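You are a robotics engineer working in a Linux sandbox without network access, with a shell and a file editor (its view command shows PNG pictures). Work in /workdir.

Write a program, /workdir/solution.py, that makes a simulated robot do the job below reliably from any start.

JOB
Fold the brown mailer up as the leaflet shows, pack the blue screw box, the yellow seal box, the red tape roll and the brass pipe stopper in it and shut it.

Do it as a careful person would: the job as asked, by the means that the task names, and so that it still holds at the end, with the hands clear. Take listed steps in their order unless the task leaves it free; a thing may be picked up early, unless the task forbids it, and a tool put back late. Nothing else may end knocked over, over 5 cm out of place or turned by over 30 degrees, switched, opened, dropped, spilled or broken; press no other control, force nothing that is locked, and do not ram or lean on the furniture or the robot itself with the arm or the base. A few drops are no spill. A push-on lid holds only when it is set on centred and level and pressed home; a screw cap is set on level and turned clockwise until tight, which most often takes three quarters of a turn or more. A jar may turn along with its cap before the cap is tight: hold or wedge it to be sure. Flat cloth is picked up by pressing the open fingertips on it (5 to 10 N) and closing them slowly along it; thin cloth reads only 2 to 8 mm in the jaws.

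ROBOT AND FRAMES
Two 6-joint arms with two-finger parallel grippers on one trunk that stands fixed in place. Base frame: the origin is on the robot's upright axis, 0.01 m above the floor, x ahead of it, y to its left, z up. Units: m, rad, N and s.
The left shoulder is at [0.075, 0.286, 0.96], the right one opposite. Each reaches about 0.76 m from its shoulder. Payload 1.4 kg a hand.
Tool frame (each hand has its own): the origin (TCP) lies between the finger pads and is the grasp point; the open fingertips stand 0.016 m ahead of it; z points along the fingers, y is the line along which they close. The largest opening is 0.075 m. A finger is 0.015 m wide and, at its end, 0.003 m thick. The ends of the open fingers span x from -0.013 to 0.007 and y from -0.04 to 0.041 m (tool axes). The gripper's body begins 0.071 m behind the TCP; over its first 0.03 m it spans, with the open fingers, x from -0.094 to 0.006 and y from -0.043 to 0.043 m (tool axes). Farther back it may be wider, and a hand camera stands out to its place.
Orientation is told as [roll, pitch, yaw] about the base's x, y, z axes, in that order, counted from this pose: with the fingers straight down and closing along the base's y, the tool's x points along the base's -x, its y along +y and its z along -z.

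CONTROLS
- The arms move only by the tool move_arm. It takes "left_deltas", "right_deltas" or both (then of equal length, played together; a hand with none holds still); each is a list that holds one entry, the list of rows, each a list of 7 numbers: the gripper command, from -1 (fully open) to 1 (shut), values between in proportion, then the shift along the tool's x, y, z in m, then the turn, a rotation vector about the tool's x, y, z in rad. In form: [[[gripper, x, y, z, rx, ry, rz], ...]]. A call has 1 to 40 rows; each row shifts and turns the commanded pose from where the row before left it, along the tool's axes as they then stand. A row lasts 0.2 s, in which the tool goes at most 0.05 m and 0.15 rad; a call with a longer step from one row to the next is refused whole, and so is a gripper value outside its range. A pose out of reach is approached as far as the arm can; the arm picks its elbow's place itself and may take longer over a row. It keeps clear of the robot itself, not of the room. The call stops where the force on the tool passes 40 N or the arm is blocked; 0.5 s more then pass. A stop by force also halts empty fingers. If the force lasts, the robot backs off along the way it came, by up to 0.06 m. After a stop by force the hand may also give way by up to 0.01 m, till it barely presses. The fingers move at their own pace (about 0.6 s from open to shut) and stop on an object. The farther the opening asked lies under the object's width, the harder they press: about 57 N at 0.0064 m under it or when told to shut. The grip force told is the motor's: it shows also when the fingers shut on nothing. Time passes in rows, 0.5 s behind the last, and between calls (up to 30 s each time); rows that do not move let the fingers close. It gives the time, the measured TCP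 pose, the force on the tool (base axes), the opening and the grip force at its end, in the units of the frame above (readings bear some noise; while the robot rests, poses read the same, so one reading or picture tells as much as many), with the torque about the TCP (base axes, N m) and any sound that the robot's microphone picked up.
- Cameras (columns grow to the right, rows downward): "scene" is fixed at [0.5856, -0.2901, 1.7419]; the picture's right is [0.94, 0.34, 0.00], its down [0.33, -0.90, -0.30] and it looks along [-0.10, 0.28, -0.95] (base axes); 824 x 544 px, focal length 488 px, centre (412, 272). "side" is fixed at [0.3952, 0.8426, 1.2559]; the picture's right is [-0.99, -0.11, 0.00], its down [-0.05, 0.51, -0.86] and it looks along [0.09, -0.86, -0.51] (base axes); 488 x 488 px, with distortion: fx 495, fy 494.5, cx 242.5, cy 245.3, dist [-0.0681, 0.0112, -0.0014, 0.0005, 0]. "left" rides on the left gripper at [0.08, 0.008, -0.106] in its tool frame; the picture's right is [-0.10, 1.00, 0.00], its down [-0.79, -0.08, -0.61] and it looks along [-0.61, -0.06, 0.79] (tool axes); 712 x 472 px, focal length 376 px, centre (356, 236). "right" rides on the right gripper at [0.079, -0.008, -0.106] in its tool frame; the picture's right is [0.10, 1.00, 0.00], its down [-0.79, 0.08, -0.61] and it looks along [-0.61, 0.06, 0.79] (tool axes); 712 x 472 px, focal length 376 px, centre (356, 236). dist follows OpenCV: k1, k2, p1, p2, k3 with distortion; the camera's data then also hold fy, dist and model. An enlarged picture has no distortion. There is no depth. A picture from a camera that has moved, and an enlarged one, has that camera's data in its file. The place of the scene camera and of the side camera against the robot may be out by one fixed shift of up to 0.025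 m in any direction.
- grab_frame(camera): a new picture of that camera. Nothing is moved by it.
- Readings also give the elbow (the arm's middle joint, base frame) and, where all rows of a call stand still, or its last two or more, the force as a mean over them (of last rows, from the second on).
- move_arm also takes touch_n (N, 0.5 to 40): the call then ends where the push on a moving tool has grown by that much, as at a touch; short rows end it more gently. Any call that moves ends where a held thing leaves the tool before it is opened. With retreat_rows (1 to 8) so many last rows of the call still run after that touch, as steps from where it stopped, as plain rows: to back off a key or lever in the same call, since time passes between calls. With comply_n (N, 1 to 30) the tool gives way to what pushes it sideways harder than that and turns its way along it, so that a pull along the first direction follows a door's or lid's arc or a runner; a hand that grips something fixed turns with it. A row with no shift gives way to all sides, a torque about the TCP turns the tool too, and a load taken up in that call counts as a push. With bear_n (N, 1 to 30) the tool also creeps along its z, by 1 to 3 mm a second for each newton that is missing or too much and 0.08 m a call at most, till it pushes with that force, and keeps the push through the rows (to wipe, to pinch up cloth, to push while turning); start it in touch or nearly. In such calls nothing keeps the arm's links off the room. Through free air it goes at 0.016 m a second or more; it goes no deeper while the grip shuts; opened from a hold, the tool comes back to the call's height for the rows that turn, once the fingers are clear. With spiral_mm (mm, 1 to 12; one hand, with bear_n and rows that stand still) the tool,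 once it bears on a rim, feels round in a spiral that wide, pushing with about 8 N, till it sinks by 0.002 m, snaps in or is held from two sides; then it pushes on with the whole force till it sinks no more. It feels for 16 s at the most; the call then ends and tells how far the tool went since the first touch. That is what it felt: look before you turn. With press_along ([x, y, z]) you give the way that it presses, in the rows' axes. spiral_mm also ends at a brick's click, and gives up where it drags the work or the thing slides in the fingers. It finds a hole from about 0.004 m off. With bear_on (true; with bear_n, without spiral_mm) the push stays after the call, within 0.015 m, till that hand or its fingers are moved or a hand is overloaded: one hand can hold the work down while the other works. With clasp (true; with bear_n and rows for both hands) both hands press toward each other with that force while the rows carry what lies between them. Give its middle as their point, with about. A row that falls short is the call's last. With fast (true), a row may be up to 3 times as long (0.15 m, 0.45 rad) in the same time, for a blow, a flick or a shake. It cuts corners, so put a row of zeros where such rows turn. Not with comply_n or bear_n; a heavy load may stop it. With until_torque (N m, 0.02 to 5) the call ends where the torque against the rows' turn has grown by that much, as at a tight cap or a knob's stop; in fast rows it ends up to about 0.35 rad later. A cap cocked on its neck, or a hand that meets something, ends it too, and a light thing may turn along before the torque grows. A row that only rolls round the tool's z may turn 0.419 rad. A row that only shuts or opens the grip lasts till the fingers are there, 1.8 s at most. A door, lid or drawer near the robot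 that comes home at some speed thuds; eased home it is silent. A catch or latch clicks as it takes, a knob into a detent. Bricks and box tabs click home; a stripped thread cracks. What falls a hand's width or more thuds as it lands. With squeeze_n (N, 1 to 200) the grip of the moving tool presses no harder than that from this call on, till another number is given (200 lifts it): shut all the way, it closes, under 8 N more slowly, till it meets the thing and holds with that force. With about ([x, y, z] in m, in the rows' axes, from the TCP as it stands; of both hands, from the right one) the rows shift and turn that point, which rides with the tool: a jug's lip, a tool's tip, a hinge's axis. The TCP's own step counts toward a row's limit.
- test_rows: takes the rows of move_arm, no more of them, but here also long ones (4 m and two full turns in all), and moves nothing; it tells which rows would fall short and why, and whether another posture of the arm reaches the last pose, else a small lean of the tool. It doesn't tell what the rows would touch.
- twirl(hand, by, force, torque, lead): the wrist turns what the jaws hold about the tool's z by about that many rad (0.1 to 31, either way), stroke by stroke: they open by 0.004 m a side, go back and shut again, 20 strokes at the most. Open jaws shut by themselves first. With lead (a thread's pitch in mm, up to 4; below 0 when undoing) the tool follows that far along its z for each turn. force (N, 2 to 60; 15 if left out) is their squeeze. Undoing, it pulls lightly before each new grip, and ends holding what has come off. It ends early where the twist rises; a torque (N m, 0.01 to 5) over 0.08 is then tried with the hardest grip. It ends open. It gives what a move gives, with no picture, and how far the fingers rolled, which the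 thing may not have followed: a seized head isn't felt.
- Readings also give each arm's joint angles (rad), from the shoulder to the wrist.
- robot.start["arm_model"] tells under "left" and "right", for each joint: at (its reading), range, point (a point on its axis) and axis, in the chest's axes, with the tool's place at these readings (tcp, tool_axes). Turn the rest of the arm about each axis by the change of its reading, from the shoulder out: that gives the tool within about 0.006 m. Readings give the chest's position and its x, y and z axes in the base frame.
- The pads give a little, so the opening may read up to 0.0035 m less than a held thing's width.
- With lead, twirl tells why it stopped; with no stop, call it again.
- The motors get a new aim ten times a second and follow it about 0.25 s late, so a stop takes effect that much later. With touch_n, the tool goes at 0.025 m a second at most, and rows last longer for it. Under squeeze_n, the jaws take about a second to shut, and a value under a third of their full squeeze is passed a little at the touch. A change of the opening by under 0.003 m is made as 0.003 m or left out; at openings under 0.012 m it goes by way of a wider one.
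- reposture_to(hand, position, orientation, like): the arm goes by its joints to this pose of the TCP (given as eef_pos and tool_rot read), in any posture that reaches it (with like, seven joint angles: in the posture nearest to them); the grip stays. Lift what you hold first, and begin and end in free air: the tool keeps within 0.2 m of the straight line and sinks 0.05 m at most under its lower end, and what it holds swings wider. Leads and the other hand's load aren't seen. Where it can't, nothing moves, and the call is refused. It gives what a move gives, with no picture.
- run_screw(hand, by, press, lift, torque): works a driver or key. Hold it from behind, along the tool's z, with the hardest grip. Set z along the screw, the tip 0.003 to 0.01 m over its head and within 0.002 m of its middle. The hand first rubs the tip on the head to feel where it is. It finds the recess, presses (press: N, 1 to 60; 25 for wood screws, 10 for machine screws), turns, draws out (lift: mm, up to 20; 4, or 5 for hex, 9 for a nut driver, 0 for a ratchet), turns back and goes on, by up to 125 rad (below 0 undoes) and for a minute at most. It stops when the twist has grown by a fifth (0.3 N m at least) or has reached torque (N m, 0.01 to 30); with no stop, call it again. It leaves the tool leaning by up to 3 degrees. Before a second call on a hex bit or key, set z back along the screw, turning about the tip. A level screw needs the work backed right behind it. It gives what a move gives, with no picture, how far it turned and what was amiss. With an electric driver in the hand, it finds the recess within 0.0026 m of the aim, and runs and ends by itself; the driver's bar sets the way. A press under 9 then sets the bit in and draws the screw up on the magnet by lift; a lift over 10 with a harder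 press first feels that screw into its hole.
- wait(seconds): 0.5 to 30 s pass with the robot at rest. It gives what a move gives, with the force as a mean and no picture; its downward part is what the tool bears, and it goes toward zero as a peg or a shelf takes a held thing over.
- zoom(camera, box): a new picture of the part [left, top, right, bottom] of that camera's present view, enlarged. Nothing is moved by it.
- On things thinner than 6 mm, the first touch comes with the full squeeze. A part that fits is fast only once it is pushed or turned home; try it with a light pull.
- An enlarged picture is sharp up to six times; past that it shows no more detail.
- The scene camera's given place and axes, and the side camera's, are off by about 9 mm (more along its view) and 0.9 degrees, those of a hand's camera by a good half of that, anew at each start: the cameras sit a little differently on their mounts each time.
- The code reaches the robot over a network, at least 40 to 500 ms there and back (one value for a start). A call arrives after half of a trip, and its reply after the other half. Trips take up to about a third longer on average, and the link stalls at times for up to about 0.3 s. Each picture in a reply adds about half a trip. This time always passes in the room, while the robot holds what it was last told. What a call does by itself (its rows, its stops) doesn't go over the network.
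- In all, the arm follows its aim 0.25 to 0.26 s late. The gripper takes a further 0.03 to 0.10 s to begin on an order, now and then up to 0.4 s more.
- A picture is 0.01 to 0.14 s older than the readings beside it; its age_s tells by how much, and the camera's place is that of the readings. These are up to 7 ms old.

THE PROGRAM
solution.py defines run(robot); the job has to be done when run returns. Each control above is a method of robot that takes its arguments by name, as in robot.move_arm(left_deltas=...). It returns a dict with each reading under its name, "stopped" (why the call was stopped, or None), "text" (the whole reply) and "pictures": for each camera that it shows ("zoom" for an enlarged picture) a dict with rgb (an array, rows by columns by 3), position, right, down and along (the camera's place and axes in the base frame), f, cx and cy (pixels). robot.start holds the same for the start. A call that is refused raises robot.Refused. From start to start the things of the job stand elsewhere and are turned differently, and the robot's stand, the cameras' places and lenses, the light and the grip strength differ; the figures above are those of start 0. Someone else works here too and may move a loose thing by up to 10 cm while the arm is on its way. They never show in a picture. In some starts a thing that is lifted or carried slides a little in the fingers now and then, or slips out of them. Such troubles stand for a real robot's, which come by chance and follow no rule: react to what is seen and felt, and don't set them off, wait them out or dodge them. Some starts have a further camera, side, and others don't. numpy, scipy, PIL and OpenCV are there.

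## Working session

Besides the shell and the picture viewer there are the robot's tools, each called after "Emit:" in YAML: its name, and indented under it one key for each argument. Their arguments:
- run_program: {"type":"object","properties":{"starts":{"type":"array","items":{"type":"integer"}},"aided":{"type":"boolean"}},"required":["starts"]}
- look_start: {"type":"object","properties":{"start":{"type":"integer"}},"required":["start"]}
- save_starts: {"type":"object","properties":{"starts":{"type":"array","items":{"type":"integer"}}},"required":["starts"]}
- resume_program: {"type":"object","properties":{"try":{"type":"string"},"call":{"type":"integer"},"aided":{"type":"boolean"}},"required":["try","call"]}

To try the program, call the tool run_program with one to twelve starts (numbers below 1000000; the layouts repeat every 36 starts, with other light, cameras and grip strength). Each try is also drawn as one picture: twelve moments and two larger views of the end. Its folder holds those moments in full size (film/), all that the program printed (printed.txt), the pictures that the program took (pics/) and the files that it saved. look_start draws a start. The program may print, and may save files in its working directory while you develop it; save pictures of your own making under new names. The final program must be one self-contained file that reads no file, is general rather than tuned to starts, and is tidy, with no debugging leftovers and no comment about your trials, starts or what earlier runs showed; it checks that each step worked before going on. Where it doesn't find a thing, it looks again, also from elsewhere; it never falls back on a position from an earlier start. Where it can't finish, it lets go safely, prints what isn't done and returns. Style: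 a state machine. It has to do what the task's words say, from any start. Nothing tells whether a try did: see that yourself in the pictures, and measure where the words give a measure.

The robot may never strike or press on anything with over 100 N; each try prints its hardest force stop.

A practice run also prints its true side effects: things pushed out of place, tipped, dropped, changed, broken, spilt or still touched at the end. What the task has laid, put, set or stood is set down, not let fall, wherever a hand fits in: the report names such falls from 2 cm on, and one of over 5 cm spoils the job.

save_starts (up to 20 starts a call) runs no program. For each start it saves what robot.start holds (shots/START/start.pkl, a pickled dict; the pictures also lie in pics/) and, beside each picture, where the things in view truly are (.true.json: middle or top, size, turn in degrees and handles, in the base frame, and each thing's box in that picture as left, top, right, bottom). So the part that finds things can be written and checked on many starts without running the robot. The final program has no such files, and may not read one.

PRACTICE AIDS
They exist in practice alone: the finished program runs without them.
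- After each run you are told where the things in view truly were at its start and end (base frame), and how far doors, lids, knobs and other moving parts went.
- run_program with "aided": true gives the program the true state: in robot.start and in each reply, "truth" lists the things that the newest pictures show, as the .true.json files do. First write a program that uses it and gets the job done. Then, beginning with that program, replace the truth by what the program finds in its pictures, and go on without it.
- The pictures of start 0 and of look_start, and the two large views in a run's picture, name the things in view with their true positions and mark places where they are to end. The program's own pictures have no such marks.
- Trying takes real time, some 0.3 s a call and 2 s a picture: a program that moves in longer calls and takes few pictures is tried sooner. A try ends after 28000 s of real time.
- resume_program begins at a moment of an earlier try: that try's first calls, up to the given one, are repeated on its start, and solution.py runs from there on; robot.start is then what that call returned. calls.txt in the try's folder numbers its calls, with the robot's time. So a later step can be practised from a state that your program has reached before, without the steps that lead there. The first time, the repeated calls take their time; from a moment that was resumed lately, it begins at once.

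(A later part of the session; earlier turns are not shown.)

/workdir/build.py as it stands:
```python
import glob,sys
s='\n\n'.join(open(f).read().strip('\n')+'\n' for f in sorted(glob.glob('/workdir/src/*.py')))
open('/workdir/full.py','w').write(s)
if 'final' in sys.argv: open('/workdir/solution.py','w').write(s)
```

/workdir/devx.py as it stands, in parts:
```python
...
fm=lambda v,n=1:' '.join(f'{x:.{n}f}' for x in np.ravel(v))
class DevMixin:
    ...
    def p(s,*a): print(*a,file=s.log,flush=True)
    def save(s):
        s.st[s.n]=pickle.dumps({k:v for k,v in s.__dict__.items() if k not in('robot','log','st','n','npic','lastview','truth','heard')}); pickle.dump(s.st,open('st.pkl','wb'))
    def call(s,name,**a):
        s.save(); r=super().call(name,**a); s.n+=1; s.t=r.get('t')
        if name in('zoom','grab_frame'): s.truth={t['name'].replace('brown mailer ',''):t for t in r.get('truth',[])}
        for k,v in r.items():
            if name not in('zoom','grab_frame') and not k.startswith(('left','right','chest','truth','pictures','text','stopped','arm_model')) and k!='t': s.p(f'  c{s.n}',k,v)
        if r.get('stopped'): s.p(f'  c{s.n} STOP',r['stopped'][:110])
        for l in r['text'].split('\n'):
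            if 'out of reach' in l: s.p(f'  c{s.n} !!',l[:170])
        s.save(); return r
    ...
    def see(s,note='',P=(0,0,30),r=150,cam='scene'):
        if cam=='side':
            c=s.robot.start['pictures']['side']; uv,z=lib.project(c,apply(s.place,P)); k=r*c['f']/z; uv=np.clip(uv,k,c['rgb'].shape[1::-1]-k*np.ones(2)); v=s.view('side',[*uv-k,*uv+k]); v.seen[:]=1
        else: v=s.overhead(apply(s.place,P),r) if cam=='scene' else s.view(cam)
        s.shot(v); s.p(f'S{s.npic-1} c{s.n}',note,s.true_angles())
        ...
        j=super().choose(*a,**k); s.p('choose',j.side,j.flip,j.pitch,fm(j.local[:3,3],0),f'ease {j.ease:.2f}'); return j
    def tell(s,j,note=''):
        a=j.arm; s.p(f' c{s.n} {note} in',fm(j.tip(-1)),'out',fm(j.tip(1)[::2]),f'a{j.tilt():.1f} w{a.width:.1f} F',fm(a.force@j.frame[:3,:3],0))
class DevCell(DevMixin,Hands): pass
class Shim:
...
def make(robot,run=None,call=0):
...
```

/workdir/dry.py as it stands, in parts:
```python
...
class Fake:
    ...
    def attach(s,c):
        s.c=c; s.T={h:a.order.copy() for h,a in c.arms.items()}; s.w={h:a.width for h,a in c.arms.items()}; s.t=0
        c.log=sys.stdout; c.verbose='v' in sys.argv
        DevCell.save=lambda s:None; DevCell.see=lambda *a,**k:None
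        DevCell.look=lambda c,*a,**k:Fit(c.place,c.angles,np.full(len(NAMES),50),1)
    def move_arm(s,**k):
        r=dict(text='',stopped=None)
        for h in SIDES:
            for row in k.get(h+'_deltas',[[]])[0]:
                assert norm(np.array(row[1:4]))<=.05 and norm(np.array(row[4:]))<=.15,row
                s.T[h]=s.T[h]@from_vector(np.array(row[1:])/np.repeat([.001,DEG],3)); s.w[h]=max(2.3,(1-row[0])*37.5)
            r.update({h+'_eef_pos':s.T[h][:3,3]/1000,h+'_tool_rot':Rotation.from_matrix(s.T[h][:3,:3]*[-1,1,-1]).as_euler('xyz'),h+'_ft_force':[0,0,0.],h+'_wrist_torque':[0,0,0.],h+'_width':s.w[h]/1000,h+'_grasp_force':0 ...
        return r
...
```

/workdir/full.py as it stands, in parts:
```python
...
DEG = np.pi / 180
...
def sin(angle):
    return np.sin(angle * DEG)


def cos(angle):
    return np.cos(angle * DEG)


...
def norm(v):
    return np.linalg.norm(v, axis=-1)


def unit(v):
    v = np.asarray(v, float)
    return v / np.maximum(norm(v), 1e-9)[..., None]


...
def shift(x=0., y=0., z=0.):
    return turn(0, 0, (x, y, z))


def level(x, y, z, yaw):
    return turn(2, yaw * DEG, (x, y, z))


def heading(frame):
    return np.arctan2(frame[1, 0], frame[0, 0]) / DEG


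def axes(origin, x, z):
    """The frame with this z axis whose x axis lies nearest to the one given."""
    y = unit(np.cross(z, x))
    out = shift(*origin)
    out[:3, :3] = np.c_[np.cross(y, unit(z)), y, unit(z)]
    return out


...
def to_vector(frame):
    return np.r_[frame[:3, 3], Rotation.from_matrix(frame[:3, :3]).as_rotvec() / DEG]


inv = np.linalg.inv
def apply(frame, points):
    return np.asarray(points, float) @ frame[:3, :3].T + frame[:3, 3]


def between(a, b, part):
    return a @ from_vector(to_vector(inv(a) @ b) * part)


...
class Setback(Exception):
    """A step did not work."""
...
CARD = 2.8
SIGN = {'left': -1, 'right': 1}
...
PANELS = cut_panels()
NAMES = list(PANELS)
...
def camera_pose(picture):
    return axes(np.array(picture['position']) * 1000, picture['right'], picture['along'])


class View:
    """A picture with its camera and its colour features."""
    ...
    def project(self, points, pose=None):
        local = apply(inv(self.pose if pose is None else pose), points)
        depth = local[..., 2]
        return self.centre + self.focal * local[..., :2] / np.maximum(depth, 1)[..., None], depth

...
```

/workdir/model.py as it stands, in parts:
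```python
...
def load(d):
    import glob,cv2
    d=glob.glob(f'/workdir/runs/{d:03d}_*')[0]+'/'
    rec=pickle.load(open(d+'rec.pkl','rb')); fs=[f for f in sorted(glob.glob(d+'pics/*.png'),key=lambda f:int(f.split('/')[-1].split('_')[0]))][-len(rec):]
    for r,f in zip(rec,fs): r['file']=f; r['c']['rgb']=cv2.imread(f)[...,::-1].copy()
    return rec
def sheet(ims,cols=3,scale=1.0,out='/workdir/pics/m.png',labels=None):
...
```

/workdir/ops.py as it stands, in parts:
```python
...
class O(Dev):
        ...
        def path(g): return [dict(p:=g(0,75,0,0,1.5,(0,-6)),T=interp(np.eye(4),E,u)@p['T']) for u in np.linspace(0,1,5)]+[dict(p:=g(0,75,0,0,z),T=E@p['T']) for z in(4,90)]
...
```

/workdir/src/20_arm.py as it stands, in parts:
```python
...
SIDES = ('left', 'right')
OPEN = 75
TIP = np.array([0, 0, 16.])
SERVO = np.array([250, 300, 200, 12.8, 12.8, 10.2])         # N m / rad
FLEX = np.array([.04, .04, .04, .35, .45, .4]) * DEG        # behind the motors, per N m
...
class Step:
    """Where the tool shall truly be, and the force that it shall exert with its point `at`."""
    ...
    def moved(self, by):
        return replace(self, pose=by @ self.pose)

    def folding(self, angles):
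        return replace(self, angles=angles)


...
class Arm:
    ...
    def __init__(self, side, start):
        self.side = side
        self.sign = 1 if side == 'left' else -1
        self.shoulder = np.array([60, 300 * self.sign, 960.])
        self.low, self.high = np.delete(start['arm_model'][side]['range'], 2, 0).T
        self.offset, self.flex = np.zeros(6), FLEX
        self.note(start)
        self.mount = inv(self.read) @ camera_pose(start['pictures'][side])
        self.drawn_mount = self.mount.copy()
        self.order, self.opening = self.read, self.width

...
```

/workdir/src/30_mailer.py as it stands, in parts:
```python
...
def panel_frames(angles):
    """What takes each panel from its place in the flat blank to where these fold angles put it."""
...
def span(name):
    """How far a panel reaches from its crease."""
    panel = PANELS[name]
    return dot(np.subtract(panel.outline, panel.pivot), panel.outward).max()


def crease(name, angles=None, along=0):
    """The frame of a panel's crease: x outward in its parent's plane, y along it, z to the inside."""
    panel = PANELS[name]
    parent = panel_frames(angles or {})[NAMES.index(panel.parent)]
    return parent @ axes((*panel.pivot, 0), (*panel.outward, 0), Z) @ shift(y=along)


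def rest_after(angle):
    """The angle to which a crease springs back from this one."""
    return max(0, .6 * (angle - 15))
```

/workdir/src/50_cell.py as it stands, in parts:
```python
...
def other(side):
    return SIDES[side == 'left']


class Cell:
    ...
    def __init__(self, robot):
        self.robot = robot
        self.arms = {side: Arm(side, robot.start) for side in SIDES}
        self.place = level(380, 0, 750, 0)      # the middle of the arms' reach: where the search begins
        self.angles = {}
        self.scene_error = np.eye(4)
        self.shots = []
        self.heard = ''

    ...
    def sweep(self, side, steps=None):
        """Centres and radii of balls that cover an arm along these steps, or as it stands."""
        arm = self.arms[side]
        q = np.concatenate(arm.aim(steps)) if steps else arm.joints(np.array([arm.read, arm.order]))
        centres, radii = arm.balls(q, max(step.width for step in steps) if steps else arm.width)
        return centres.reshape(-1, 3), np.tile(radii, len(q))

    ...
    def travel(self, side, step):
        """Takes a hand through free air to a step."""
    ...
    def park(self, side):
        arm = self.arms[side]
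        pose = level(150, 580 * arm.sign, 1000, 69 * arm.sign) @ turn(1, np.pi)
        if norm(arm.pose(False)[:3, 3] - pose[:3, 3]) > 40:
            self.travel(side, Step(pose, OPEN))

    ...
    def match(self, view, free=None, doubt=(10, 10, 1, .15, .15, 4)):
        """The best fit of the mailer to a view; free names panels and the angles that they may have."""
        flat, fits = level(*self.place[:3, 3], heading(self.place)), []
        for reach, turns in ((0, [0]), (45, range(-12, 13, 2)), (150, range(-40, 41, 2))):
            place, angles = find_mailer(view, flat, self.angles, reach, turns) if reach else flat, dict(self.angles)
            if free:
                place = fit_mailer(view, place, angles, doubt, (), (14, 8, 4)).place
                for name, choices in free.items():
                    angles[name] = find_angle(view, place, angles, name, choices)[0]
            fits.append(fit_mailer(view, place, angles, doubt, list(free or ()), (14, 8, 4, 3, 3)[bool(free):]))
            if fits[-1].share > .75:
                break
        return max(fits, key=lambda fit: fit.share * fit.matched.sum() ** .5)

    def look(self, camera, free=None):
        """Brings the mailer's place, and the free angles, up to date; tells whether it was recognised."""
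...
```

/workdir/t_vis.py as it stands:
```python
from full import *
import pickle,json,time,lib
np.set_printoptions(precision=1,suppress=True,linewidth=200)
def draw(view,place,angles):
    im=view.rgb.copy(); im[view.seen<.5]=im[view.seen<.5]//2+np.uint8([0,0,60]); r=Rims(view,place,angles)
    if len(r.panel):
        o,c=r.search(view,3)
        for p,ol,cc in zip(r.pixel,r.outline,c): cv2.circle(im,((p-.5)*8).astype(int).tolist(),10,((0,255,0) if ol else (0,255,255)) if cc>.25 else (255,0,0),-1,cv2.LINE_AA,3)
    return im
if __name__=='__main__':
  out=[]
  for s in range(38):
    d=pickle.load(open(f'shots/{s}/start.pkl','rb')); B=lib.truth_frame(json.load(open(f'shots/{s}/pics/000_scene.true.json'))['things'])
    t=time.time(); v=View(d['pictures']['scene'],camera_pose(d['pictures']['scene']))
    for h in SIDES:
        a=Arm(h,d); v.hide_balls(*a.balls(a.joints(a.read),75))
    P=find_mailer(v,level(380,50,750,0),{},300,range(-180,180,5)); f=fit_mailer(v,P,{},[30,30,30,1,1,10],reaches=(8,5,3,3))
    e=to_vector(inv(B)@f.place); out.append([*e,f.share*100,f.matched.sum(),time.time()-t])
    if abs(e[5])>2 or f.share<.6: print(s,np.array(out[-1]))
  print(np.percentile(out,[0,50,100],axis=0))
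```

View /workdir/pics/m.png

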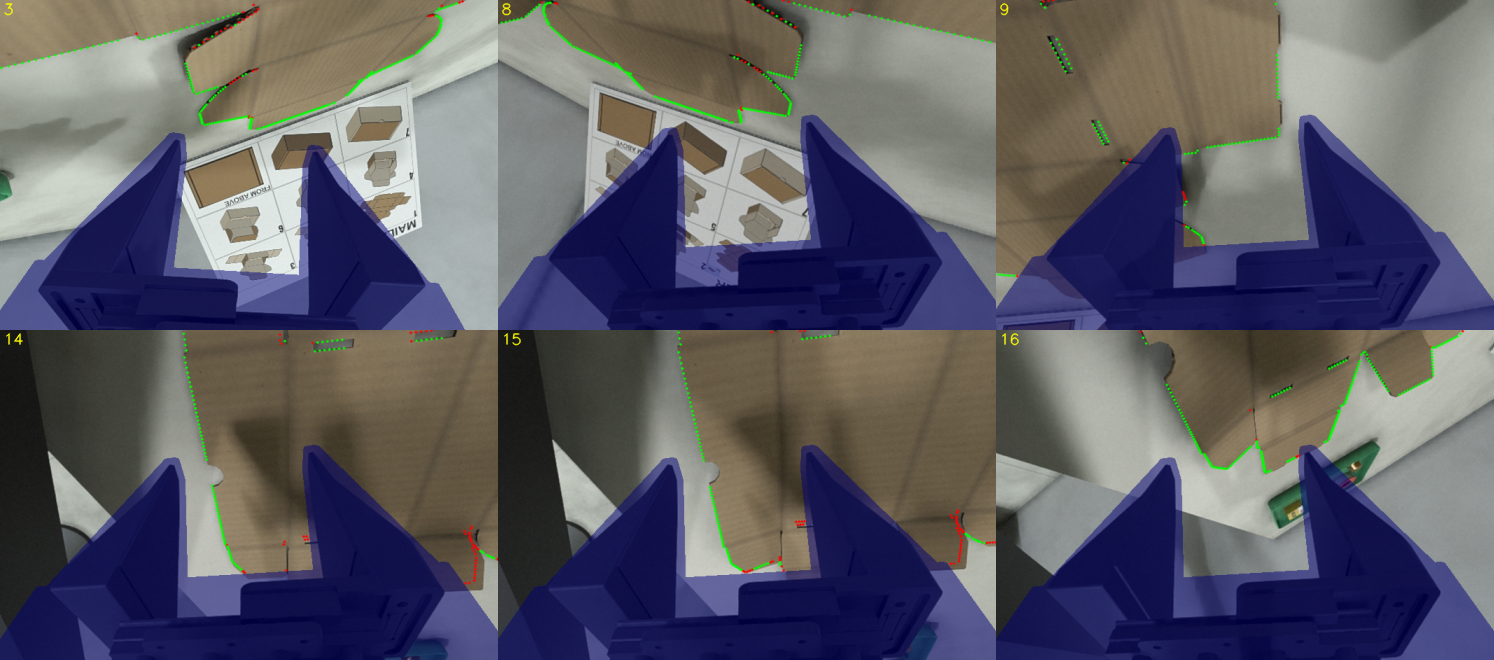

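```bash
cd /workdir
cat > src/60_hands.py <<'E'
# ---------------------------------------------------------------- what the hands do

FACE = CARD / 2 + .1    # of the card above its middle
HOVER = 60


@dataclass
class Jaws:
    """A hand that works across a crease: it closes in the x-z plane of a frame on the mailer."""
    cell: Cell
    side: str
    local: np.ndarray
    flip: int       # the camera is on this side along the crease
    pitch: float    # the fingers point this far along the crease
    trim: np.ndarray = field(default_factory=lambda: np.zeros(3))
    ease: float = 0

    @property
    def frame(self):
        return self.cell.place @ self.local @ shift(*self.trim)

    @property
    def arm(self):
        return self.cell.arms[self.side]

    def __call__(self, tilt, width, finger, x, z, force=(0, 0), grip=None, y=0):
        """The step with the tip of the inner (-1) or outer (1) finger, or their middle (0), at x and z.

        With no tilt the fingers point along -z; a positive tilt turns them toward x.
        """
        down = np.array([sin(tilt), 0, -cos(tilt)])
        pose = axes(np.array([x, y, z]) - 5 * abs(sin(self.pitch)) * down,
                    self.flip * (Y * cos(self.pitch) - down * sin(self.pitch)),
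                    down * cos(self.pitch) + Y * sin(self.pitch))
        at = self.arm.tip + Y * self.flip * finger * width / 2
        return Step(self.frame @ pose @ shift(*-at), width if grip is None else grip,
                    self.frame[:3, :3] @ [force[0], 0, force[1]], at)

    def on_flap(self, angle, radius, push=0, grip=0, y=0):
        """The step with the fingers on both faces of the flap, this far from its crease."""
        return self(angle - 90, CARD, 0, radius * cos(angle), radius * sin(angle), (0, -push), grip, y)

    def move(self, steps, **options):
        self.cell.move({self.side: steps}, **options)

    def tip(self, finger=0):
        return apply(inv(self.frame) @ self.arm.pose(), self.arm.tip + Y * self.flip * finger * self.arm.width / 2)

    def tilt(self):
        x, _, z = (inv(self.frame) @ self.arm.pose())[:3, 1] * self.flip
        return np.arctan2(z, x) / DEG

    def force(self):
        return -self.arm.force @ self.frame[:3, :3]

    def land(self, tilt, width, finger, x, z=FACE):
        """Sets the fingertips down on the work and corrects its height by what they find."""
        self.move([self(tilt, width, finger, x, z + 6)])
        for _ in range(3):
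            goal = self(tilt, width, finger, x, z - 1, (0, -7))
            self.move([self(tilt, width, finger, x, z), goal], pace=4)
            above = self.tip()[2] - apply(inv(self.frame) @ goal.pose, self.arm.tip)[2]
            self.trim[2] += np.clip(above - 1, -6, 6)
            if self.force()[2] < -5:
                return
        raise Setback('the fingertips find nothing to stand on')


class Hands(Cell):
    """The ways in which one hand, or both, work the card."""

    def options(self, frames, steps, sides=SIDES, pitches=range(-40, 41, 10), flips=(1, -1), beside=None):
        """The hands and their bearings, beginning with those that make the steps most comfortably."""
        rated = []
        for side, local, flip, pitch in product(sides, frames, flips, pitches):
            jaws = Jaws(self, side, local, flip, pitch)
            jaws.ease = self.ease(side, steps(jaws), beside)
            rated.append(jaws)
        return sorted(rated, key=lambda jaws: abs(jaws.pitch - np.mean(pitches)) / 600
                      - min(jaws.ease, .2) - jaws.ease / 100)

    def choose(self, frames, steps, **choices):
        """The best hand for steps that it makes alone; the other one goes out of its way."""
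        jaws = self.options(frames, steps, **choices)[0]
        if jaws.ease < 0:
            raise Setback('no hand reaches the work')
        self.park(other(jaws.side))
        return jaws

    def choose_pair(self, frames, steps, spots, push=22, **choices):
        """The best hand for the steps; the other one presses the blank to the table at one of the spots."""
        def pressing(jaws):
            return [jaws(0, 60, 0, 0, 85), jaws(0, 60, 0, 0, FACE, (0, -push)).folding(work[-1].angles)]
        pairs = []
        for jaws in self.options(frames, steps, **choices)[:6]:
            work = steps(jaws)
            holder = self.options([level(*spot, 0, yaw) for spot, yaw in product(spots, range(0, 180, 45))], pressing,
                                  [other(jaws.side)], range(-40, 41, 20), beside=self.sweep(jaws.side, work))[0]
            pairs.append((min(jaws.ease, holder.ease), jaws, holder))
            if pairs[-1][0] > .1:
                break
        ease, jaws, holder = max(pairs, key=lambda pair: pair[0])
        if ease < 0:
            raise Setback('the hands do not reach the work together')
        self.park(jaws.side)
        self.travel(holder.side, pressing(holder)[0])
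        holder.land(0, 60, 0, 0)
        holder.move(pressing(holder)[1:])
        return jaws, holder

    def unpress(self, holder):
        holder.move([holder(0, 60, 0, 0, z) for z in (FACE, 5, 85)], pace=20)

    def along(self, step, name, angles):
        """The step moved along with a panel as the folds go on to these angles."""
        angles = {**step.angles, **angles}
        before, after = (self.place @ panel_frames({**self.angles, **folds})[NAMES.index(name)]
                         for folds in (step.angles, angles))
        return step.moved(after @ inv(before)).folding(angles)

    def feel_tips(self, side):
        """Learns by touching the base how far the fingertips stand out."""
        jaws = self.choose([level(0, 0, 0, yaw) for yaw in (0, 90)], lambda jaws: [jaws(0, 30, 0, 0, z) for z in (0, 60)],
                           sides=[side], pitches=range(-30, 31, 15))
        self.travel(side, jaws(0, 30, 0, 0, 40))
        jaws.land(0, 30, 0, 0)
        jaws.arm.tip, jaws.trim = jaws.arm.tip + jaws.trim, np.zeros(3)
        jaws.move([jaws(0, 30, 0, 0, z) for z in (5, HOVER)], pace=20)

    def slide(self, goal):
        """Drags the mailer over the table with the fingertips on its base."""
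        def drag(jaws):
            way = unit(goal[:3, 3] - self.place[:3, 3])
            return [replace(jaws(0, OPEN, 0, 0, FACE).moved(between(self.place, goal, part) @ inv(self.place)),
                            force=3 * way - 9 * Z) for part in np.linspace(0, 1, 5)]
        jaws = self.choose([level(0, 0, 0, yaw) for yaw in (0, 90)], drag, pitches=(-30, 0, 30))
        self.travel(jaws.side, jaws(0, OPEN, 0, 0, 90))
        jaws.land(0, OPEN, 0, 0)
        jaws.move(drag(jaws), pace=10)
        self.place = goal
        self.place = self.place @ shift(*apply(jaws.local, jaws.tip())[:2])
        jaws.move([jaws(0, OPEN, 0, 0, z) for z in (FACE, 4, 90)])
        self.look(jaws.side)

    def lift(self, name):
        """Stands on the parent with one finger, catches the flap's edge with the other and tips it up."""
        length, top = span(name), 48
        press, squeeze = (20, 10) if 'ear' in name else (23, 14) if 'inner' in name else (25, 18)
        width = min(OPEN, length + 16)
        inner, flat = (length - width) * .58, -CARD / width / DEG
        jaws = self.choose(grips(name), lambda jaws: [jaws(0, OPEN, -1, inner, HOVER)] + [
            jaws(tilt, length, -1, 0, FACE, (0, -press)) for tilt in (0, top)], pitches=range(-30, 31, 10))
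        self.travel(jaws.side, jaws(0, OPEN, -1, inner, HOVER))
        self.look(jaws.side)
        tilt = flat - .8
        jaws.land(tilt, width, -1, inner)
        for _ in range(3):
            jaws.move([jaws(tilt, width, -1, inner, FACE, (0, -press))], pace=8)
            jaws.trim[2] -= np.clip((jaws.force()[2] + press) / 3.5, -3, 3)
            if abs(jaws.tilt() - flat) < .8:
                break
            tilt -= np.clip(jaws.tilt() - flat, -1, 1)
        jaws.move([jaws(tilt + more, length - inner, -1, inner, FACE, (0, -press), length + 2)
                   for more in (0, 0, .3, .6)], squeeze=squeeze)
        width = jaws.arm.width
        jaws.move([jaws(top * part, width + (length - 3 - width) * part, -1, inner + (width - length) * part,
                        FACE + part, (-.2 * squeeze * sin(top * part), -press), 0)
                   for part in np.r_[-.02, np.linspace(.02, 1, 12)]], squeeze=squeeze)
        width, inner, rest = jaws.arm.width, jaws.tip(-1)[0] - 1, rest_after(top) - 2
        if width > length - 12:
            back = [jaws(top + (rest - top) * part, width + (length + 3 - width) * part, -1, inner, FACE + 1,
                         (0, -press + (press - 3) * part)) for part in np.linspace(0, 1, 5)]
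            back += [jaws(rest, length + 6, -1, inner - 1, 4), jaws(rest / 2, OPEN, -1, inner - 7, 10)]
        else:
            back = [jaws(jaws.tilt(), width, -1, inner, 20)]
        jaws.move(back + [jaws(0, OPEN, -1, -10, HOVER + 10)])
        self.look(jaws.side, {name: range(0, 50, 4)})

    def pinching(self, jaws, name, tilt, depth=20, spare=7):
        """The steps that straddle a raised flap, and those that close on it, which turns it to 90 + tilt."""
        length, start = span(name), self.angles[name]
        depth = min(depth, (length * sin(start) - 1 - spare * abs(sin(tilt))) / cos(tilt))

        def closing(angle, push, more=None, deep=depth):
            width = min(OPEN, depth * np.tan((90 + tilt - angle) * DEG) + CARD)
            return jaws(tilt, width, 1, length * cos(angle) + deep * sin(tilt) + FACE,
                        length * sin(angle) - deep * cos(tilt), (0, -push),
                        min(OPEN, width + more) if more else 0).folding({name: angle})
        return ([closing(start, 0, 2 * spare + 10, -20), closing(start, 0, 2 * spare)],
                [closing(start, 0)] * 3 + [closing(start + (90 + tilt - start) * part ** 1.5, 3)
                                           for part in np.linspace(.2, 1, 8)])

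    def pinch(self, jaws, name, tilt):
        """Takes a raised flap by its faces; gives the grip's distance from the crease."""
        straddle, close = self.pinching(jaws, name, tilt)
        self.travel(jaws.side, straddle[0])
        jaws.move(straddle[1:])
        jaws.move(close, squeeze=25)
        jaws.move(close[-1:] * 2)
        self.expect_card(jaws)
        return jaws.tip()[2] / cos(tilt) - 5 * abs(sin(jaws.pitch))

    @staticmethod
    def expect_card(jaws):
        if not 1 < jaws.arm.width < 6:
            raise Setback('the card is not between the fingers')

    def bend(self, name, top, ironed=0):
        """Pinches a raised flap whose parent lies on the table, bends it to top and lets it spring back."""
        length = span(name)

        def steps(jaws):
            straddle, close = self.pinching(jaws, name, tilt)
            return straddle + [close[-1], jaws.on_flap(top, length - 15, 5).folding({name: top})]
        for tilt in np.maximum([-25, -12, 0], self.angles[name] - 90):
            if self.options(grips(name), steps)[0].ease > .08:
                break
        jaws = self.choose(grips(name), steps)
        radius = self.pinch(jaws, name, tilt)
        jaws.move([jaws.on_flap(angle, radius, 5) for angle in np.linspace(90 + tilt, top, 10)], pace=8)
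        if ironed:
            self.iron(jaws, length, radius, top, ironed)
        else:
            rest = max(rest_after(top), 90 + tilt)
            jaws.move([jaws.on_flap(angle, radius, 2) for angle in np.linspace(top, rest, 6)]
                      + [jaws.on_flap(rest, radius, 0, 40)] * 2 + [jaws.on_flap(rest, length + 25, 0, OPEN)])
        self.angles[name] = rest_after(max(top, ironed))
        self.look(jaws.side, {name: range(16, 104, 4)})

    def iron(self, jaws, length, radius, start, end):
        """Opens a pinch on the front wall and presses the wall on down with the outer fingertip."""
        steps = []
        for part in np.linspace(0, 1, 16):
            angle, tilt = start + (end - start) * part, (start - 90) * (1 - part) ** 1.2 - 5 * part
            width = 8 + (length - radius + 20) * sin(min(90, angle - 85 - tilt))
            push = 500 * (angle - rest_after(angle)) * DEG / radius / (.3 * sin(angle) - cos(angle))
            steps.append(jaws(tilt, width, 1, radius * cos(angle) + FACE * sin(angle) - min(10, 30 * part),
                              radius * sin(angle) - FACE * cos(angle), (-min(.3, sin(angle)) * push, -push)))
        jaws.move(steps, pace=8)
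        self.see('ironed', (0, -30, 0), 130)
        jaws.move([jaws(-5, width, 1, radius * cos(angle) - 10 + 13 * sin(angle), radius * sin(angle) + 3)
                   for angle in np.linspace(end, 90, 6)] + [jaws(0, width, 1, 5, 100)], pace=15)

    def swing_ear(self, name, top=140):
        """Takes an ear of the standing front wall from above and turns it about its upright crease."""
        down = SIGN[name.split()[0]]

        def at(jaws, angle, height=37, grip=0):
            return jaws.on_flap(angle, 28, 0, grip, down * (23.5 - height)).folding({name: angle})

        def steps(jaws):
            start = self.angles.get(name, 0)
            swung = [self.along(at(jaws, angle), name, {'front wall': 88}) for angle in np.linspace(start, top, 8)]
            return [at(jaws, start, 90, 40), at(jaws, start, grip=30), at(jaws, start), *swung]
        jaws, holder = self.choose_pair([crease(name, self.angles)], steps,
                                        [(-down * 45, 10), (-down * 40, 100), (0, 170), (-down * 60, 170)],
                                        pitches=range(down * 60, down * 121, down * 15))
        self.travel(jaws.side, steps(jaws)[0])
        self.look(jaws.side)
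        jaws.move(steps(jaws)[1:2])
        jaws.move(steps(jaws)[2:3] * 3)
        self.expect_card(jaws)
        jaws.move(steps(jaws)[3:])
        self.see('swung', (0, -30, 0), 130)
        rest = rest_after(top)
        jaws.move([at(jaws, angle) for angle in np.linspace(top, rest, 5)[1:]]
                  + [at(jaws, rest, grip=30)] * 2 + [at(jaws, rest, 100, OPEN)])
        self.angles[name] = rest
        self.look(jaws.side, {name: range(0, 104, 4), 'front wall': range(76, 101, 4)})
        self.unpress(holder)

    def raise_side(self, side):
        """Takes a side flap by its standing inner wall and creases its outer wall."""
        inner, outer = f'{side} inner wall', f'{side} outer wall'
        tilt = max(-25, self.angles[inner] - 90)

        def raised(jaws, angle, force):
            step = self.along(self.pinching(jaws, inner, tilt)[1][-1], inner,
                              {outer: angle, inner: 90 + tilt + (-70 - tilt) * angle / 90})
            return replace(step, force=jaws.frame[:3, :3] @ [-sin(angle), 0, cos(angle)] * force)

        def steps(jaws):
            return self.pinching(jaws, inner, tilt)[0] + [raised(jaws, angle, 1 + angle / 20) for angle in range(15, 91, 15)]
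        jaws, holder = self.choose_pair(grips(inner), steps, [(SIGN[side] * x, 10) for x in (15, -15, -45)])
        self.pinch(jaws, inner, tilt)
        jaws.move(steps(jaws)[2:], pace=8)
        self.see('raised', (0, 0, 0), 160)
        last = raised(jaws, 45, 0)
        jaws.move([raised(jaws, 68, 2), last] + [replace(last, width=40)] * 2 + [last.back(45, OPEN)])
        self.angles[outer] = 45
        self.look(jaws.side, {outer: range(0, 64, 4), inner: range(16, 64, 4)})
        self.unpress(holder)


def grips(name):
    """Where along its crease a flap can be taken: the front wall has a notch in its middle."""
    return [crease(name, along=along) for along in ((-35, 35) if name == 'front wall' else (0,))]
E
python3 - <<'E'
s=open('src/20_arm.py').read()
s=s.replace("TIP = np.array([0, 0, 16.])","TIP = np.array([0, 0, 18.])")
s=s.replace("self.offset, self.flex = np.zeros(6), FLEX\n","self.offset, self.flex, self.tip = np.zeros(6), FLEX, TIP\n")
s=s.replace('''    def folding(self''','''    def back(self, distance, width):
        return replace(self, pose=self.pose @ shift(z=-distance), width=width, force=np.zeros(3))

    def folding(self''')
open('src/20_arm.py','w').write(s)
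s=open('src/50_cell.py').read()
s=s.replace("flat, fits = level(*self.place[:3, 3], heading(self.place)), []","flat, fits = level(*self.place[:2, 3], self.height, heading(self.place)), []")
s=s.replace("        self.angles = {}\n","        self.height = self.place[2, 3]\n        self.angles = {}\n")
open('src/50_cell.py','w').write(s)
s=open('devx.py').read()
s=s.replace("'arm_model')) and k!='t'","'arm_model','stops')) and k!='t'")
s=s.replace("    def tell(s,j,note=''):","""    def choose_pair(s,*a,**k):
        js=super().choose_pair(*a,**k); s.p('pair',*[f'{j.side} {j.flip} {j.pitch} {fm(j.local[:3,3],0)} ease {j.ease:.2f} |' for j in js]); return js
    def send(s,orders,pace,spin,**k):
        super().send(orders,pace,spin,**k)
        for h in orders:
            e=to_vector(inv(s.arms[h].order)@s.arms[h].read)
            if pace>40 and (norm(e[:3])>4 or norm(e[3:])>1.2): s.p(f'  c{s.n} travel err',fm(e))
    def tell(s,j,note=''):""")
open('devx.py','w').write(s)
s=open('dry.py').read()
s=s.replace("h+'_ft_force':[0,0,0.]","h+'_ft_force':[0,0,6.]")
s=s.replace("DevCell.save=lambda s:None;","Jaws.land=lambda j,t,w,f,x,z=FACE:j.move([j(t,w,f,x,z)]); DevCell.save=lambda s:None;")
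open('dry.py','w').write(s)
E
python3 build.py
cat > solution.py <<'E'
import sys; sys.path.insert(0,'/workdir')
from devx import *
def run(robot):
    c=make(robot,36,39); dry=hasattr(type(robot),'dry'); c.height=755.2
    for a in c.arms.values(): a.tip=TIP
    try:
        for s in SIDES[::-1]: c.feel_tips(s); c.p(c.arms[s].tip)
        c.slide(level(400,90,c.height,-72))
        for n,top,ir in [('right back ear',140,0),('left back ear',140,0),('left inner wall',92,0),('right inner wall',92,0),('front wall',143,168)]:
            c.verbose=0
            for i in range(2):
                c.p('==',n,c.n); c.lift(n)
                if dry: c.angles[n]=19
                if c.angles.get(n,0)>12: break
            c.verbose=not dry
            c.bend(n,top,ir)
        for s in SIDES: c.p('==',s,c.n); c.swing_ear(s+' front ear')
        c.p('==',c.n); c.raise_side('right')
    except Setback as e: c.p('SETBACK',e); c.see()
    c.save()
E
python3 dry.py
```

```text
choose right -1 0 0 0 0 ease 0.44
[ 0.  0. 18.]
choose left 1 0 0 0 0 ease 0.55
[ 0.  0. 18.]
choose left 1 0 0 0 0 ease 0.64
== right back ear 50
choose left -1 30 90 80 0 ease 0.45
choose left -1 40 90 80 0 ease 0.09
== left back ear 62
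choose left 1 -30 -90 80 0 ease 0.48
choose left 1 -40 -90 80 0 ease 0.49
== left inner wall 76
choose left 1 -10 -165 0 0 ease 0.09
choose left 1 0 -165 0 0 ease 0.35
== right inner wall 90
choose right -1 20 165 0 0 ease 0.33
choose right -1 0 165 0 0 ease 0.22
== front wall 105
choose left -1 20 -35 -56 0 ease 0.26
choose left -1 40 35 -56 0 ease 0.19
== left 121
SETBACK the hands do not reach the work together
dry ok 121 6
```

```bash
cd /workdir && cat > feas.py <<'E'
import sys,os; sys.path.insert(0,'/workdir'); os.makedirs('/tmp/dry',exist_ok=True); os.chdir('/tmp/dry')
from devx import *
class Got(Exception): pass
class F(Hands):
    def park(s,side): pass
    def choose(s,frames,steps,**k): j=s.options(frames,steps,**k)[0]; raise Got(j.ease,j)
    def choose_pair(s,frames,steps,spots,push=22,**k):
        if s.solo: s.choose(frames,steps,**k)
        s.last=[]
        try: super().choose_pair(frames,steps,spots,push,**k)
        except Setback: raise Got(-1,None)
    def travel(s,side,step):
        import inspect; l=inspect.stack()[1].frame.f_locals; raise Got(l['ease'],l['jaws'])
def cell():
    d='/workdir/runs/036_start33'; c=F(Shim(None,pickle.load(open(d+'/start.pkl','rb')))); c.solo=1; return c
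def rate(c,op,angles,x,y,yaw):
    c.place=level(x,y,752,yaw); c.angles=dict(angles)
    try: op(c)
    except Got as g: return g.args
def table(name,op,angles,solo=1,xs=(340,380,420,460),ys=(-60,0,60,120,180),yaws=(-50,-70,-90)):
    c=cell(); c.solo=solo; print(name,'| cols y',ys,'x yaws',yaws)
    for x in xs:
        out=[]
        for yaw in yaws:
            for y in ys:
                e,j=rate(c,op,angles,x,y,yaw); out.append('  .' if e<0 else f'{j.side[0]}{min(99,e*100):02.0f}')
            out.append('|')
        print(x,*out,flush=True)
A1={'right back ear':73,'left back ear':73,'left inner wall':46,'right inner wall':46,'front wall':90}
A2={**A1,'left front ear':73,'right front ear':73}
E
cat > /tmp/t.py <<'E'
import sys; sys.path.insert(0,'/workdir')
from feas import *
for s in SIDES: table(s+' ear',lambda c:c.swing_ear(s+' front ear'),A1)
table('raise r',lambda c:c.raise_side('right'),A2)
table('raise l',lambda c:c.raise_side('left'),{**A2,'back wall':85,'right outer wall':90,'right wall top':90,'right inner wall':90})
E
time python3 /tmp/t.py
```

```text
left ear | cols y (-60, 0, 60, 120, 180) x yaws (-50, -70, -90)
340   .   .   .   .   . | r01 r01   .   . l01 | r30 l10 l36 l30 l30 |
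380 r01 r01 r01 r01   . | r28 r26 r11 l15 l21 | r27 r24 l21 l44 l54 |
420 r23 r23 r26 r10   . | r40 r37 r21 l12 l20 | r41 r21 l25 l44 l64 |
460 r50 r20 r26   .   . | r31 r38 r18 l12 l19 | r45 l11 l27 l45 l62 |
right ear | cols y (-60, 0, 60, 120, 180) x yaws (-50, -70, -90)
340 r63 r60 r55 r41 r26 | r50 r43 r26 l18 l33 | r36 r10 l30 l30 l30 |
380 r56 r52 r46 r36 r13 | r64 r47 r32 l24 l38 | r21 l24 l27 l45 l54 |
420 r46 r42 r42 r24 l04 | r60 r51 r37 l17 l34 | r25 l21 l41 l37 l50 |
460 r33 r44 r29   . l01 | r52 r43 r29 l23 l35 | r27 r11 l45 l25 l41 |
raise r | cols y (-60, 0, 60, 120, 180) x yaws (-50, -70, -90)
340 r26 r31 r32 r59 r55 | r37 r22 r30 r36 r34 | r28 r26 r15 r09 l13 |
380 r37 r45 r42 r25 r38 | r28 r42 r21 r26 r46 | r21 r27 r30 r28 l30 |
420 r44 r50 r47 r35 r56 | r43 r34 r48 r51 r44 | r36 r45 r22 r50 l21 |
460 r45 r53 r52 r43 r23 | r61 r60 r22 r23 r17 | r26 r37 r46 r36 l40 |
raise l | cols y (-60, 0, 60, 120, 180) x yaws (-50, -70, -90)
340   .   .   .   .   . |   .   .   .   .   . | l13 l13 l13 l13 l13 |
380   .   .   .   .   . | l02   .   .   .   . | l19 l19 l19 l19 l19 |
420   .   .   .   .   . | l09 l17 l17 l17 l17 | l19 l19 l19 l19 l19 |
460 r10 l03 l15 l10 l10 | r29 l31 l19 l19 l19 | l46 l19 l19 l19 l19 |
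real	1m27.945s
user	1m27.342s
sys	0m0.040s
```

```bash
cd /workdir && cat top.py; cat > top2.py <<'E'
import sys,pickle,json,lib
from full import *
from model import sheet
ims=[];S=eval(sys.argv[1]); spots=eval(sys.argv[2]); k=4.2
for s in S:
    d=pickle.load(open(f'shots/{s}/start.pkl','rb')); v=View(d['pictures']['scene'],camera_pose(d['pictures']['scene']))
    xs=np.arange(900,50,-k); ys=np.arange(600,-450,-k); G=np.stack([*np.meshgrid(xs,ys,indexing='ij'),np.full((len(xs),len(ys)),750)],-1)
    im=cv2.remap(v.rgb,v.project(G)[0].astype(np.float32),None,cv2.INTER_LINEAR)
    for sp,col in zip(spots,[(0,255,0),(255,0,0)]):
        for p in PANELS.values():
            P=apply(level(sp[0],sp[1],0,sp[2]),np.c_[p.outline,np.zeros(len(p.outline))]); cv2.polylines(im,[np.c_[(600-P[:,1])/k,(900-P[:,0])/k].astype(np.int32)],True,col,1)
    ims.append(im)
sheet(ims,6,1,labels=list(S))
E
python3 top2.py "range(36)" "[(390,110,-85)]"
```

```text
from model import *
import cv2,sys
def top(c,z,x0=-50,x1=900,y0=-500,y1=700,s=4):
    X,Y=np.meshgrid(np.arange(x1,x0,-s),np.arange(y1,y0,-s),indexing='ij'); uv,_=project(c,np.stack([X,Y,X*0+z],-1))
    return cv2.remap(cv2.GaussianBlur(c['rgb'],(0,0),0.7),*(uv-.5).astype(np.float32).transpose(2,0,1),cv2.INTER_LINEAR)
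if __name__=='__main__':
    ims=[];ks=eval(sys.argv[1])
    for k in ks:
        d=pickle.load(open(f'shots/{k}/start.pkl','rb')); im=top(d['pictures']['scene'],752)
        P=lambda x,y:(int((700-y)/4),int((900-x)/4))
        for y in(-300,300): cv2.circle(im,P(60,y),4,(255,0,0),-1)
        cv2.line(im,P(140,420),P(140,-420),(255,0,0)); ims.append(im)
    sheet(ims,6,1,labels=list(ks))
```

View /workdir/pics/m.png

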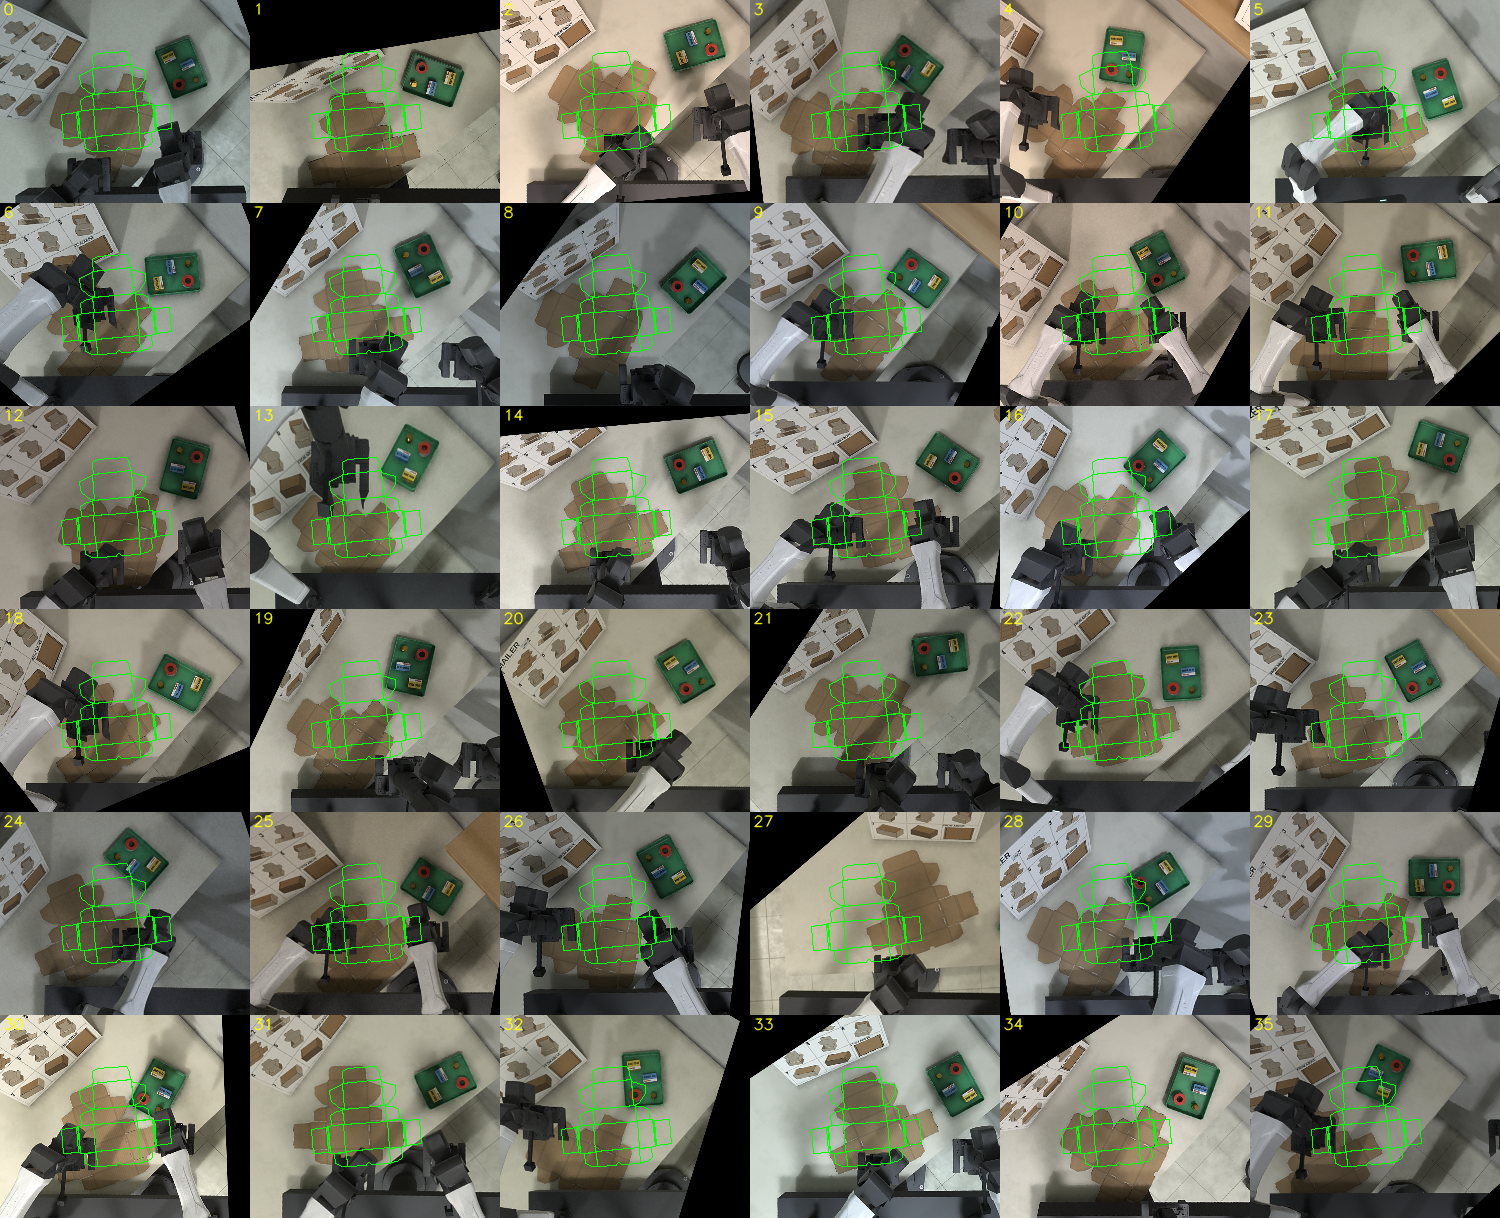

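```bash
cd /workdir; sed -i 's/level(400,90,c.height,-72)/level(368,110,c.height,-85)/' solution.py && python3 dry.py
```

```text
choose right -1 0 0 0 0 ease 0.44
[ 0.  0. 18.]
choose left 1 0 0 0 0 ease 0.55
[ 0.  0. 18.]
choose left 1 0 0 0 0 ease 0.64
== right back ear 50
choose left -1 10 90 80 0 ease 0.43
choose left -1 40 90 80 0 ease 0.46
== left back ear 63
choose left 1 -10 -90 80 0 ease 0.33
choose left 1 -20 -90 80 0 ease 0.37
== left inner wall 77
choose left 1 -10 -165 0 0 ease 0.09
choose left 1 0 -165 0 0 ease 0.43
== right inner wall 91
choose left -1 20 165 0 0 ease 0.16
choose right -1 0 165 0 0 ease 0.51
== front wall 105
choose left -1 20 35 -56 0 ease 0.16
choose left -1 40 35 -56 0 ease 0.06
== left 121
pair left 1 -90 -90 -56 23 ease 0.31 | right -1 40 60 170 0 ease 0.15 |
== right 131
SETBACK the hands do not reach the work together
dry ok 131 8
```

```bash
cd /workdir && cat > /tmp/t.py <<'E'
import sys; sys.path.insert(0,'/workdir')
from feas import *
def cp(s,frames,steps,spots,push=22,**k):
    for j in s.options(frames,steps,**k):
        w=steps(j); q=j.arm.aim(w)[0]
        def pressing(jaws): return [jaws(0, 60, 0, 0, 85), jaws(0, 60, 0, 0, FACE, (0, -push))]
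        h=s.options([level(*spot, 0, yaw) for spot, yaw in product(spots, range(0, 180, 45))], pressing,[other(j.side)], range(-40, 41, 20), beside=s.sweep(j.side, w))[0]
        print(j.side,j.flip,j.pitch,f'{j.ease:.2f}',fm(q[[0,-1],3:]/DEG,0),'|',f'{h.ease:.2f}',h.local[:2,3],h.pitch)
    raise Got(0,0)
F.choose_pair=cp
rate(cell(),lambda c:c.swing_ear('right front ear'),A1,368,110,-85)
E
python3 /tmp/t.py
```

```text
left -1 90 0.41 65 90 -31 42 91 92 | -0.33 [-45.  10.] 40
left -1 105 0.25 44 81 -34 46 106 100 | -0.37 [-45.  10.] 40
left -1 120 0.09 25 71 -35 54 120 109 | -0.40 [  0. 170.] 40
left -1 75 -1.02 89 97 -28 40 76 85 | -0.45 [-45.  10.] 20
right -1 90 -1.17 53 90 127 60 91 -3 | 0.23 [-60. 170.] 0
right -1 75 -1.27 38 77 121 98 92 -2 | 0.06 [-60. 170.] -20
right -1 105 -1.29 69 101 134 33 91 -4 | 0.25 [-60. 170.] 0
right -1 60 -1.36 24 63 118 108 93 -2 | 0.12 [-60. 170.] -20
left -1 60 -1.44 113 103 -23 42 62 77 | -0.44 [-45.  10.] 20
right -1 120 -1.44 87 110 142 6 89 -4 | 0.25 [-60. 170.] 0
right 1 90 -2.02 59 90 -43 44 91 176 | 0.25 [-60. 170.] 0
left 1 90 -2.02 54 90 142 43 92 -75 | -0.42 [-45.  10.] 20
right 1 105 -2.00 76 99 -38 17 90 175 | 0.25 [-60. 170.] 0
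right 1 120 -1.99 97 107 -32 -12 89 175 | 0.25 [-60. 170.] 0
left 1 75 -2.02 75 98 147 41 77 -82 | -0.31 [-45.  10.] 40
left 1 105 -2.02 35 80 138 49 106 -68 | -0.40 [  0. 170.] 40
right 1 75 -2.03 44 79 -47 71 92 177 | 0.24 [-60. 170.] 0
left 1 60 -2.02 98 105 153 41 61 -90 | -0.41 [-45.  10.] 40
left 1 120 -2.03 15 68 136 58 118 -59 | -0.40 [  0. 170.] 40
right 1 60 -2.05 30 66 -50 105 93 178 | 0.14 [-60. 170.] -20
```

```bash
cd /workdir && python3 - <<'E'
s=open('src/60_hands.py').read()
s=s.replace("start = self.angles.get(name, 0)\n            swung","start = max(22, self.angles.get(name, 0))\n            swung")
s=s.replace("[at(jaws, start, 90, 40), at(jaws, start, grip=30)","[at(jaws, start, 90, 64), at(jaws, start, grip=64)")
s=s.replace("""        pairs = []
        for jaws in self.options(frames, steps, **choices)[:6]:
            work = steps(jaws)
""","""        pairs, workers = [(-1, None, None)], self.options(frames, steps, **choices)
        for rank, jaws in enumerate(workers):
            if jaws.ease < 0 or sum(better.side == jaws.side for better in workers[:rank]) > 3:
                continue
            work = steps(jaws)
""")
open('src/60_hands.py','w').write(s)
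E
python3 build.py; python3 dry.py | tail -8
```

```text
choose left -1 40 35 -56 0 ease 0.06
== left 121
pair left 1 -90 -90 -56 23 ease 0.42 | right -1 40 60 170 0 ease 0.15 |
== right 131
pair right -1 90 90 -56 23 ease 0.23 | left -1 0 -60 170 0 ease 0.21 |
== 141
SETBACK the hands do not reach the work together
dry ok 141 9
```

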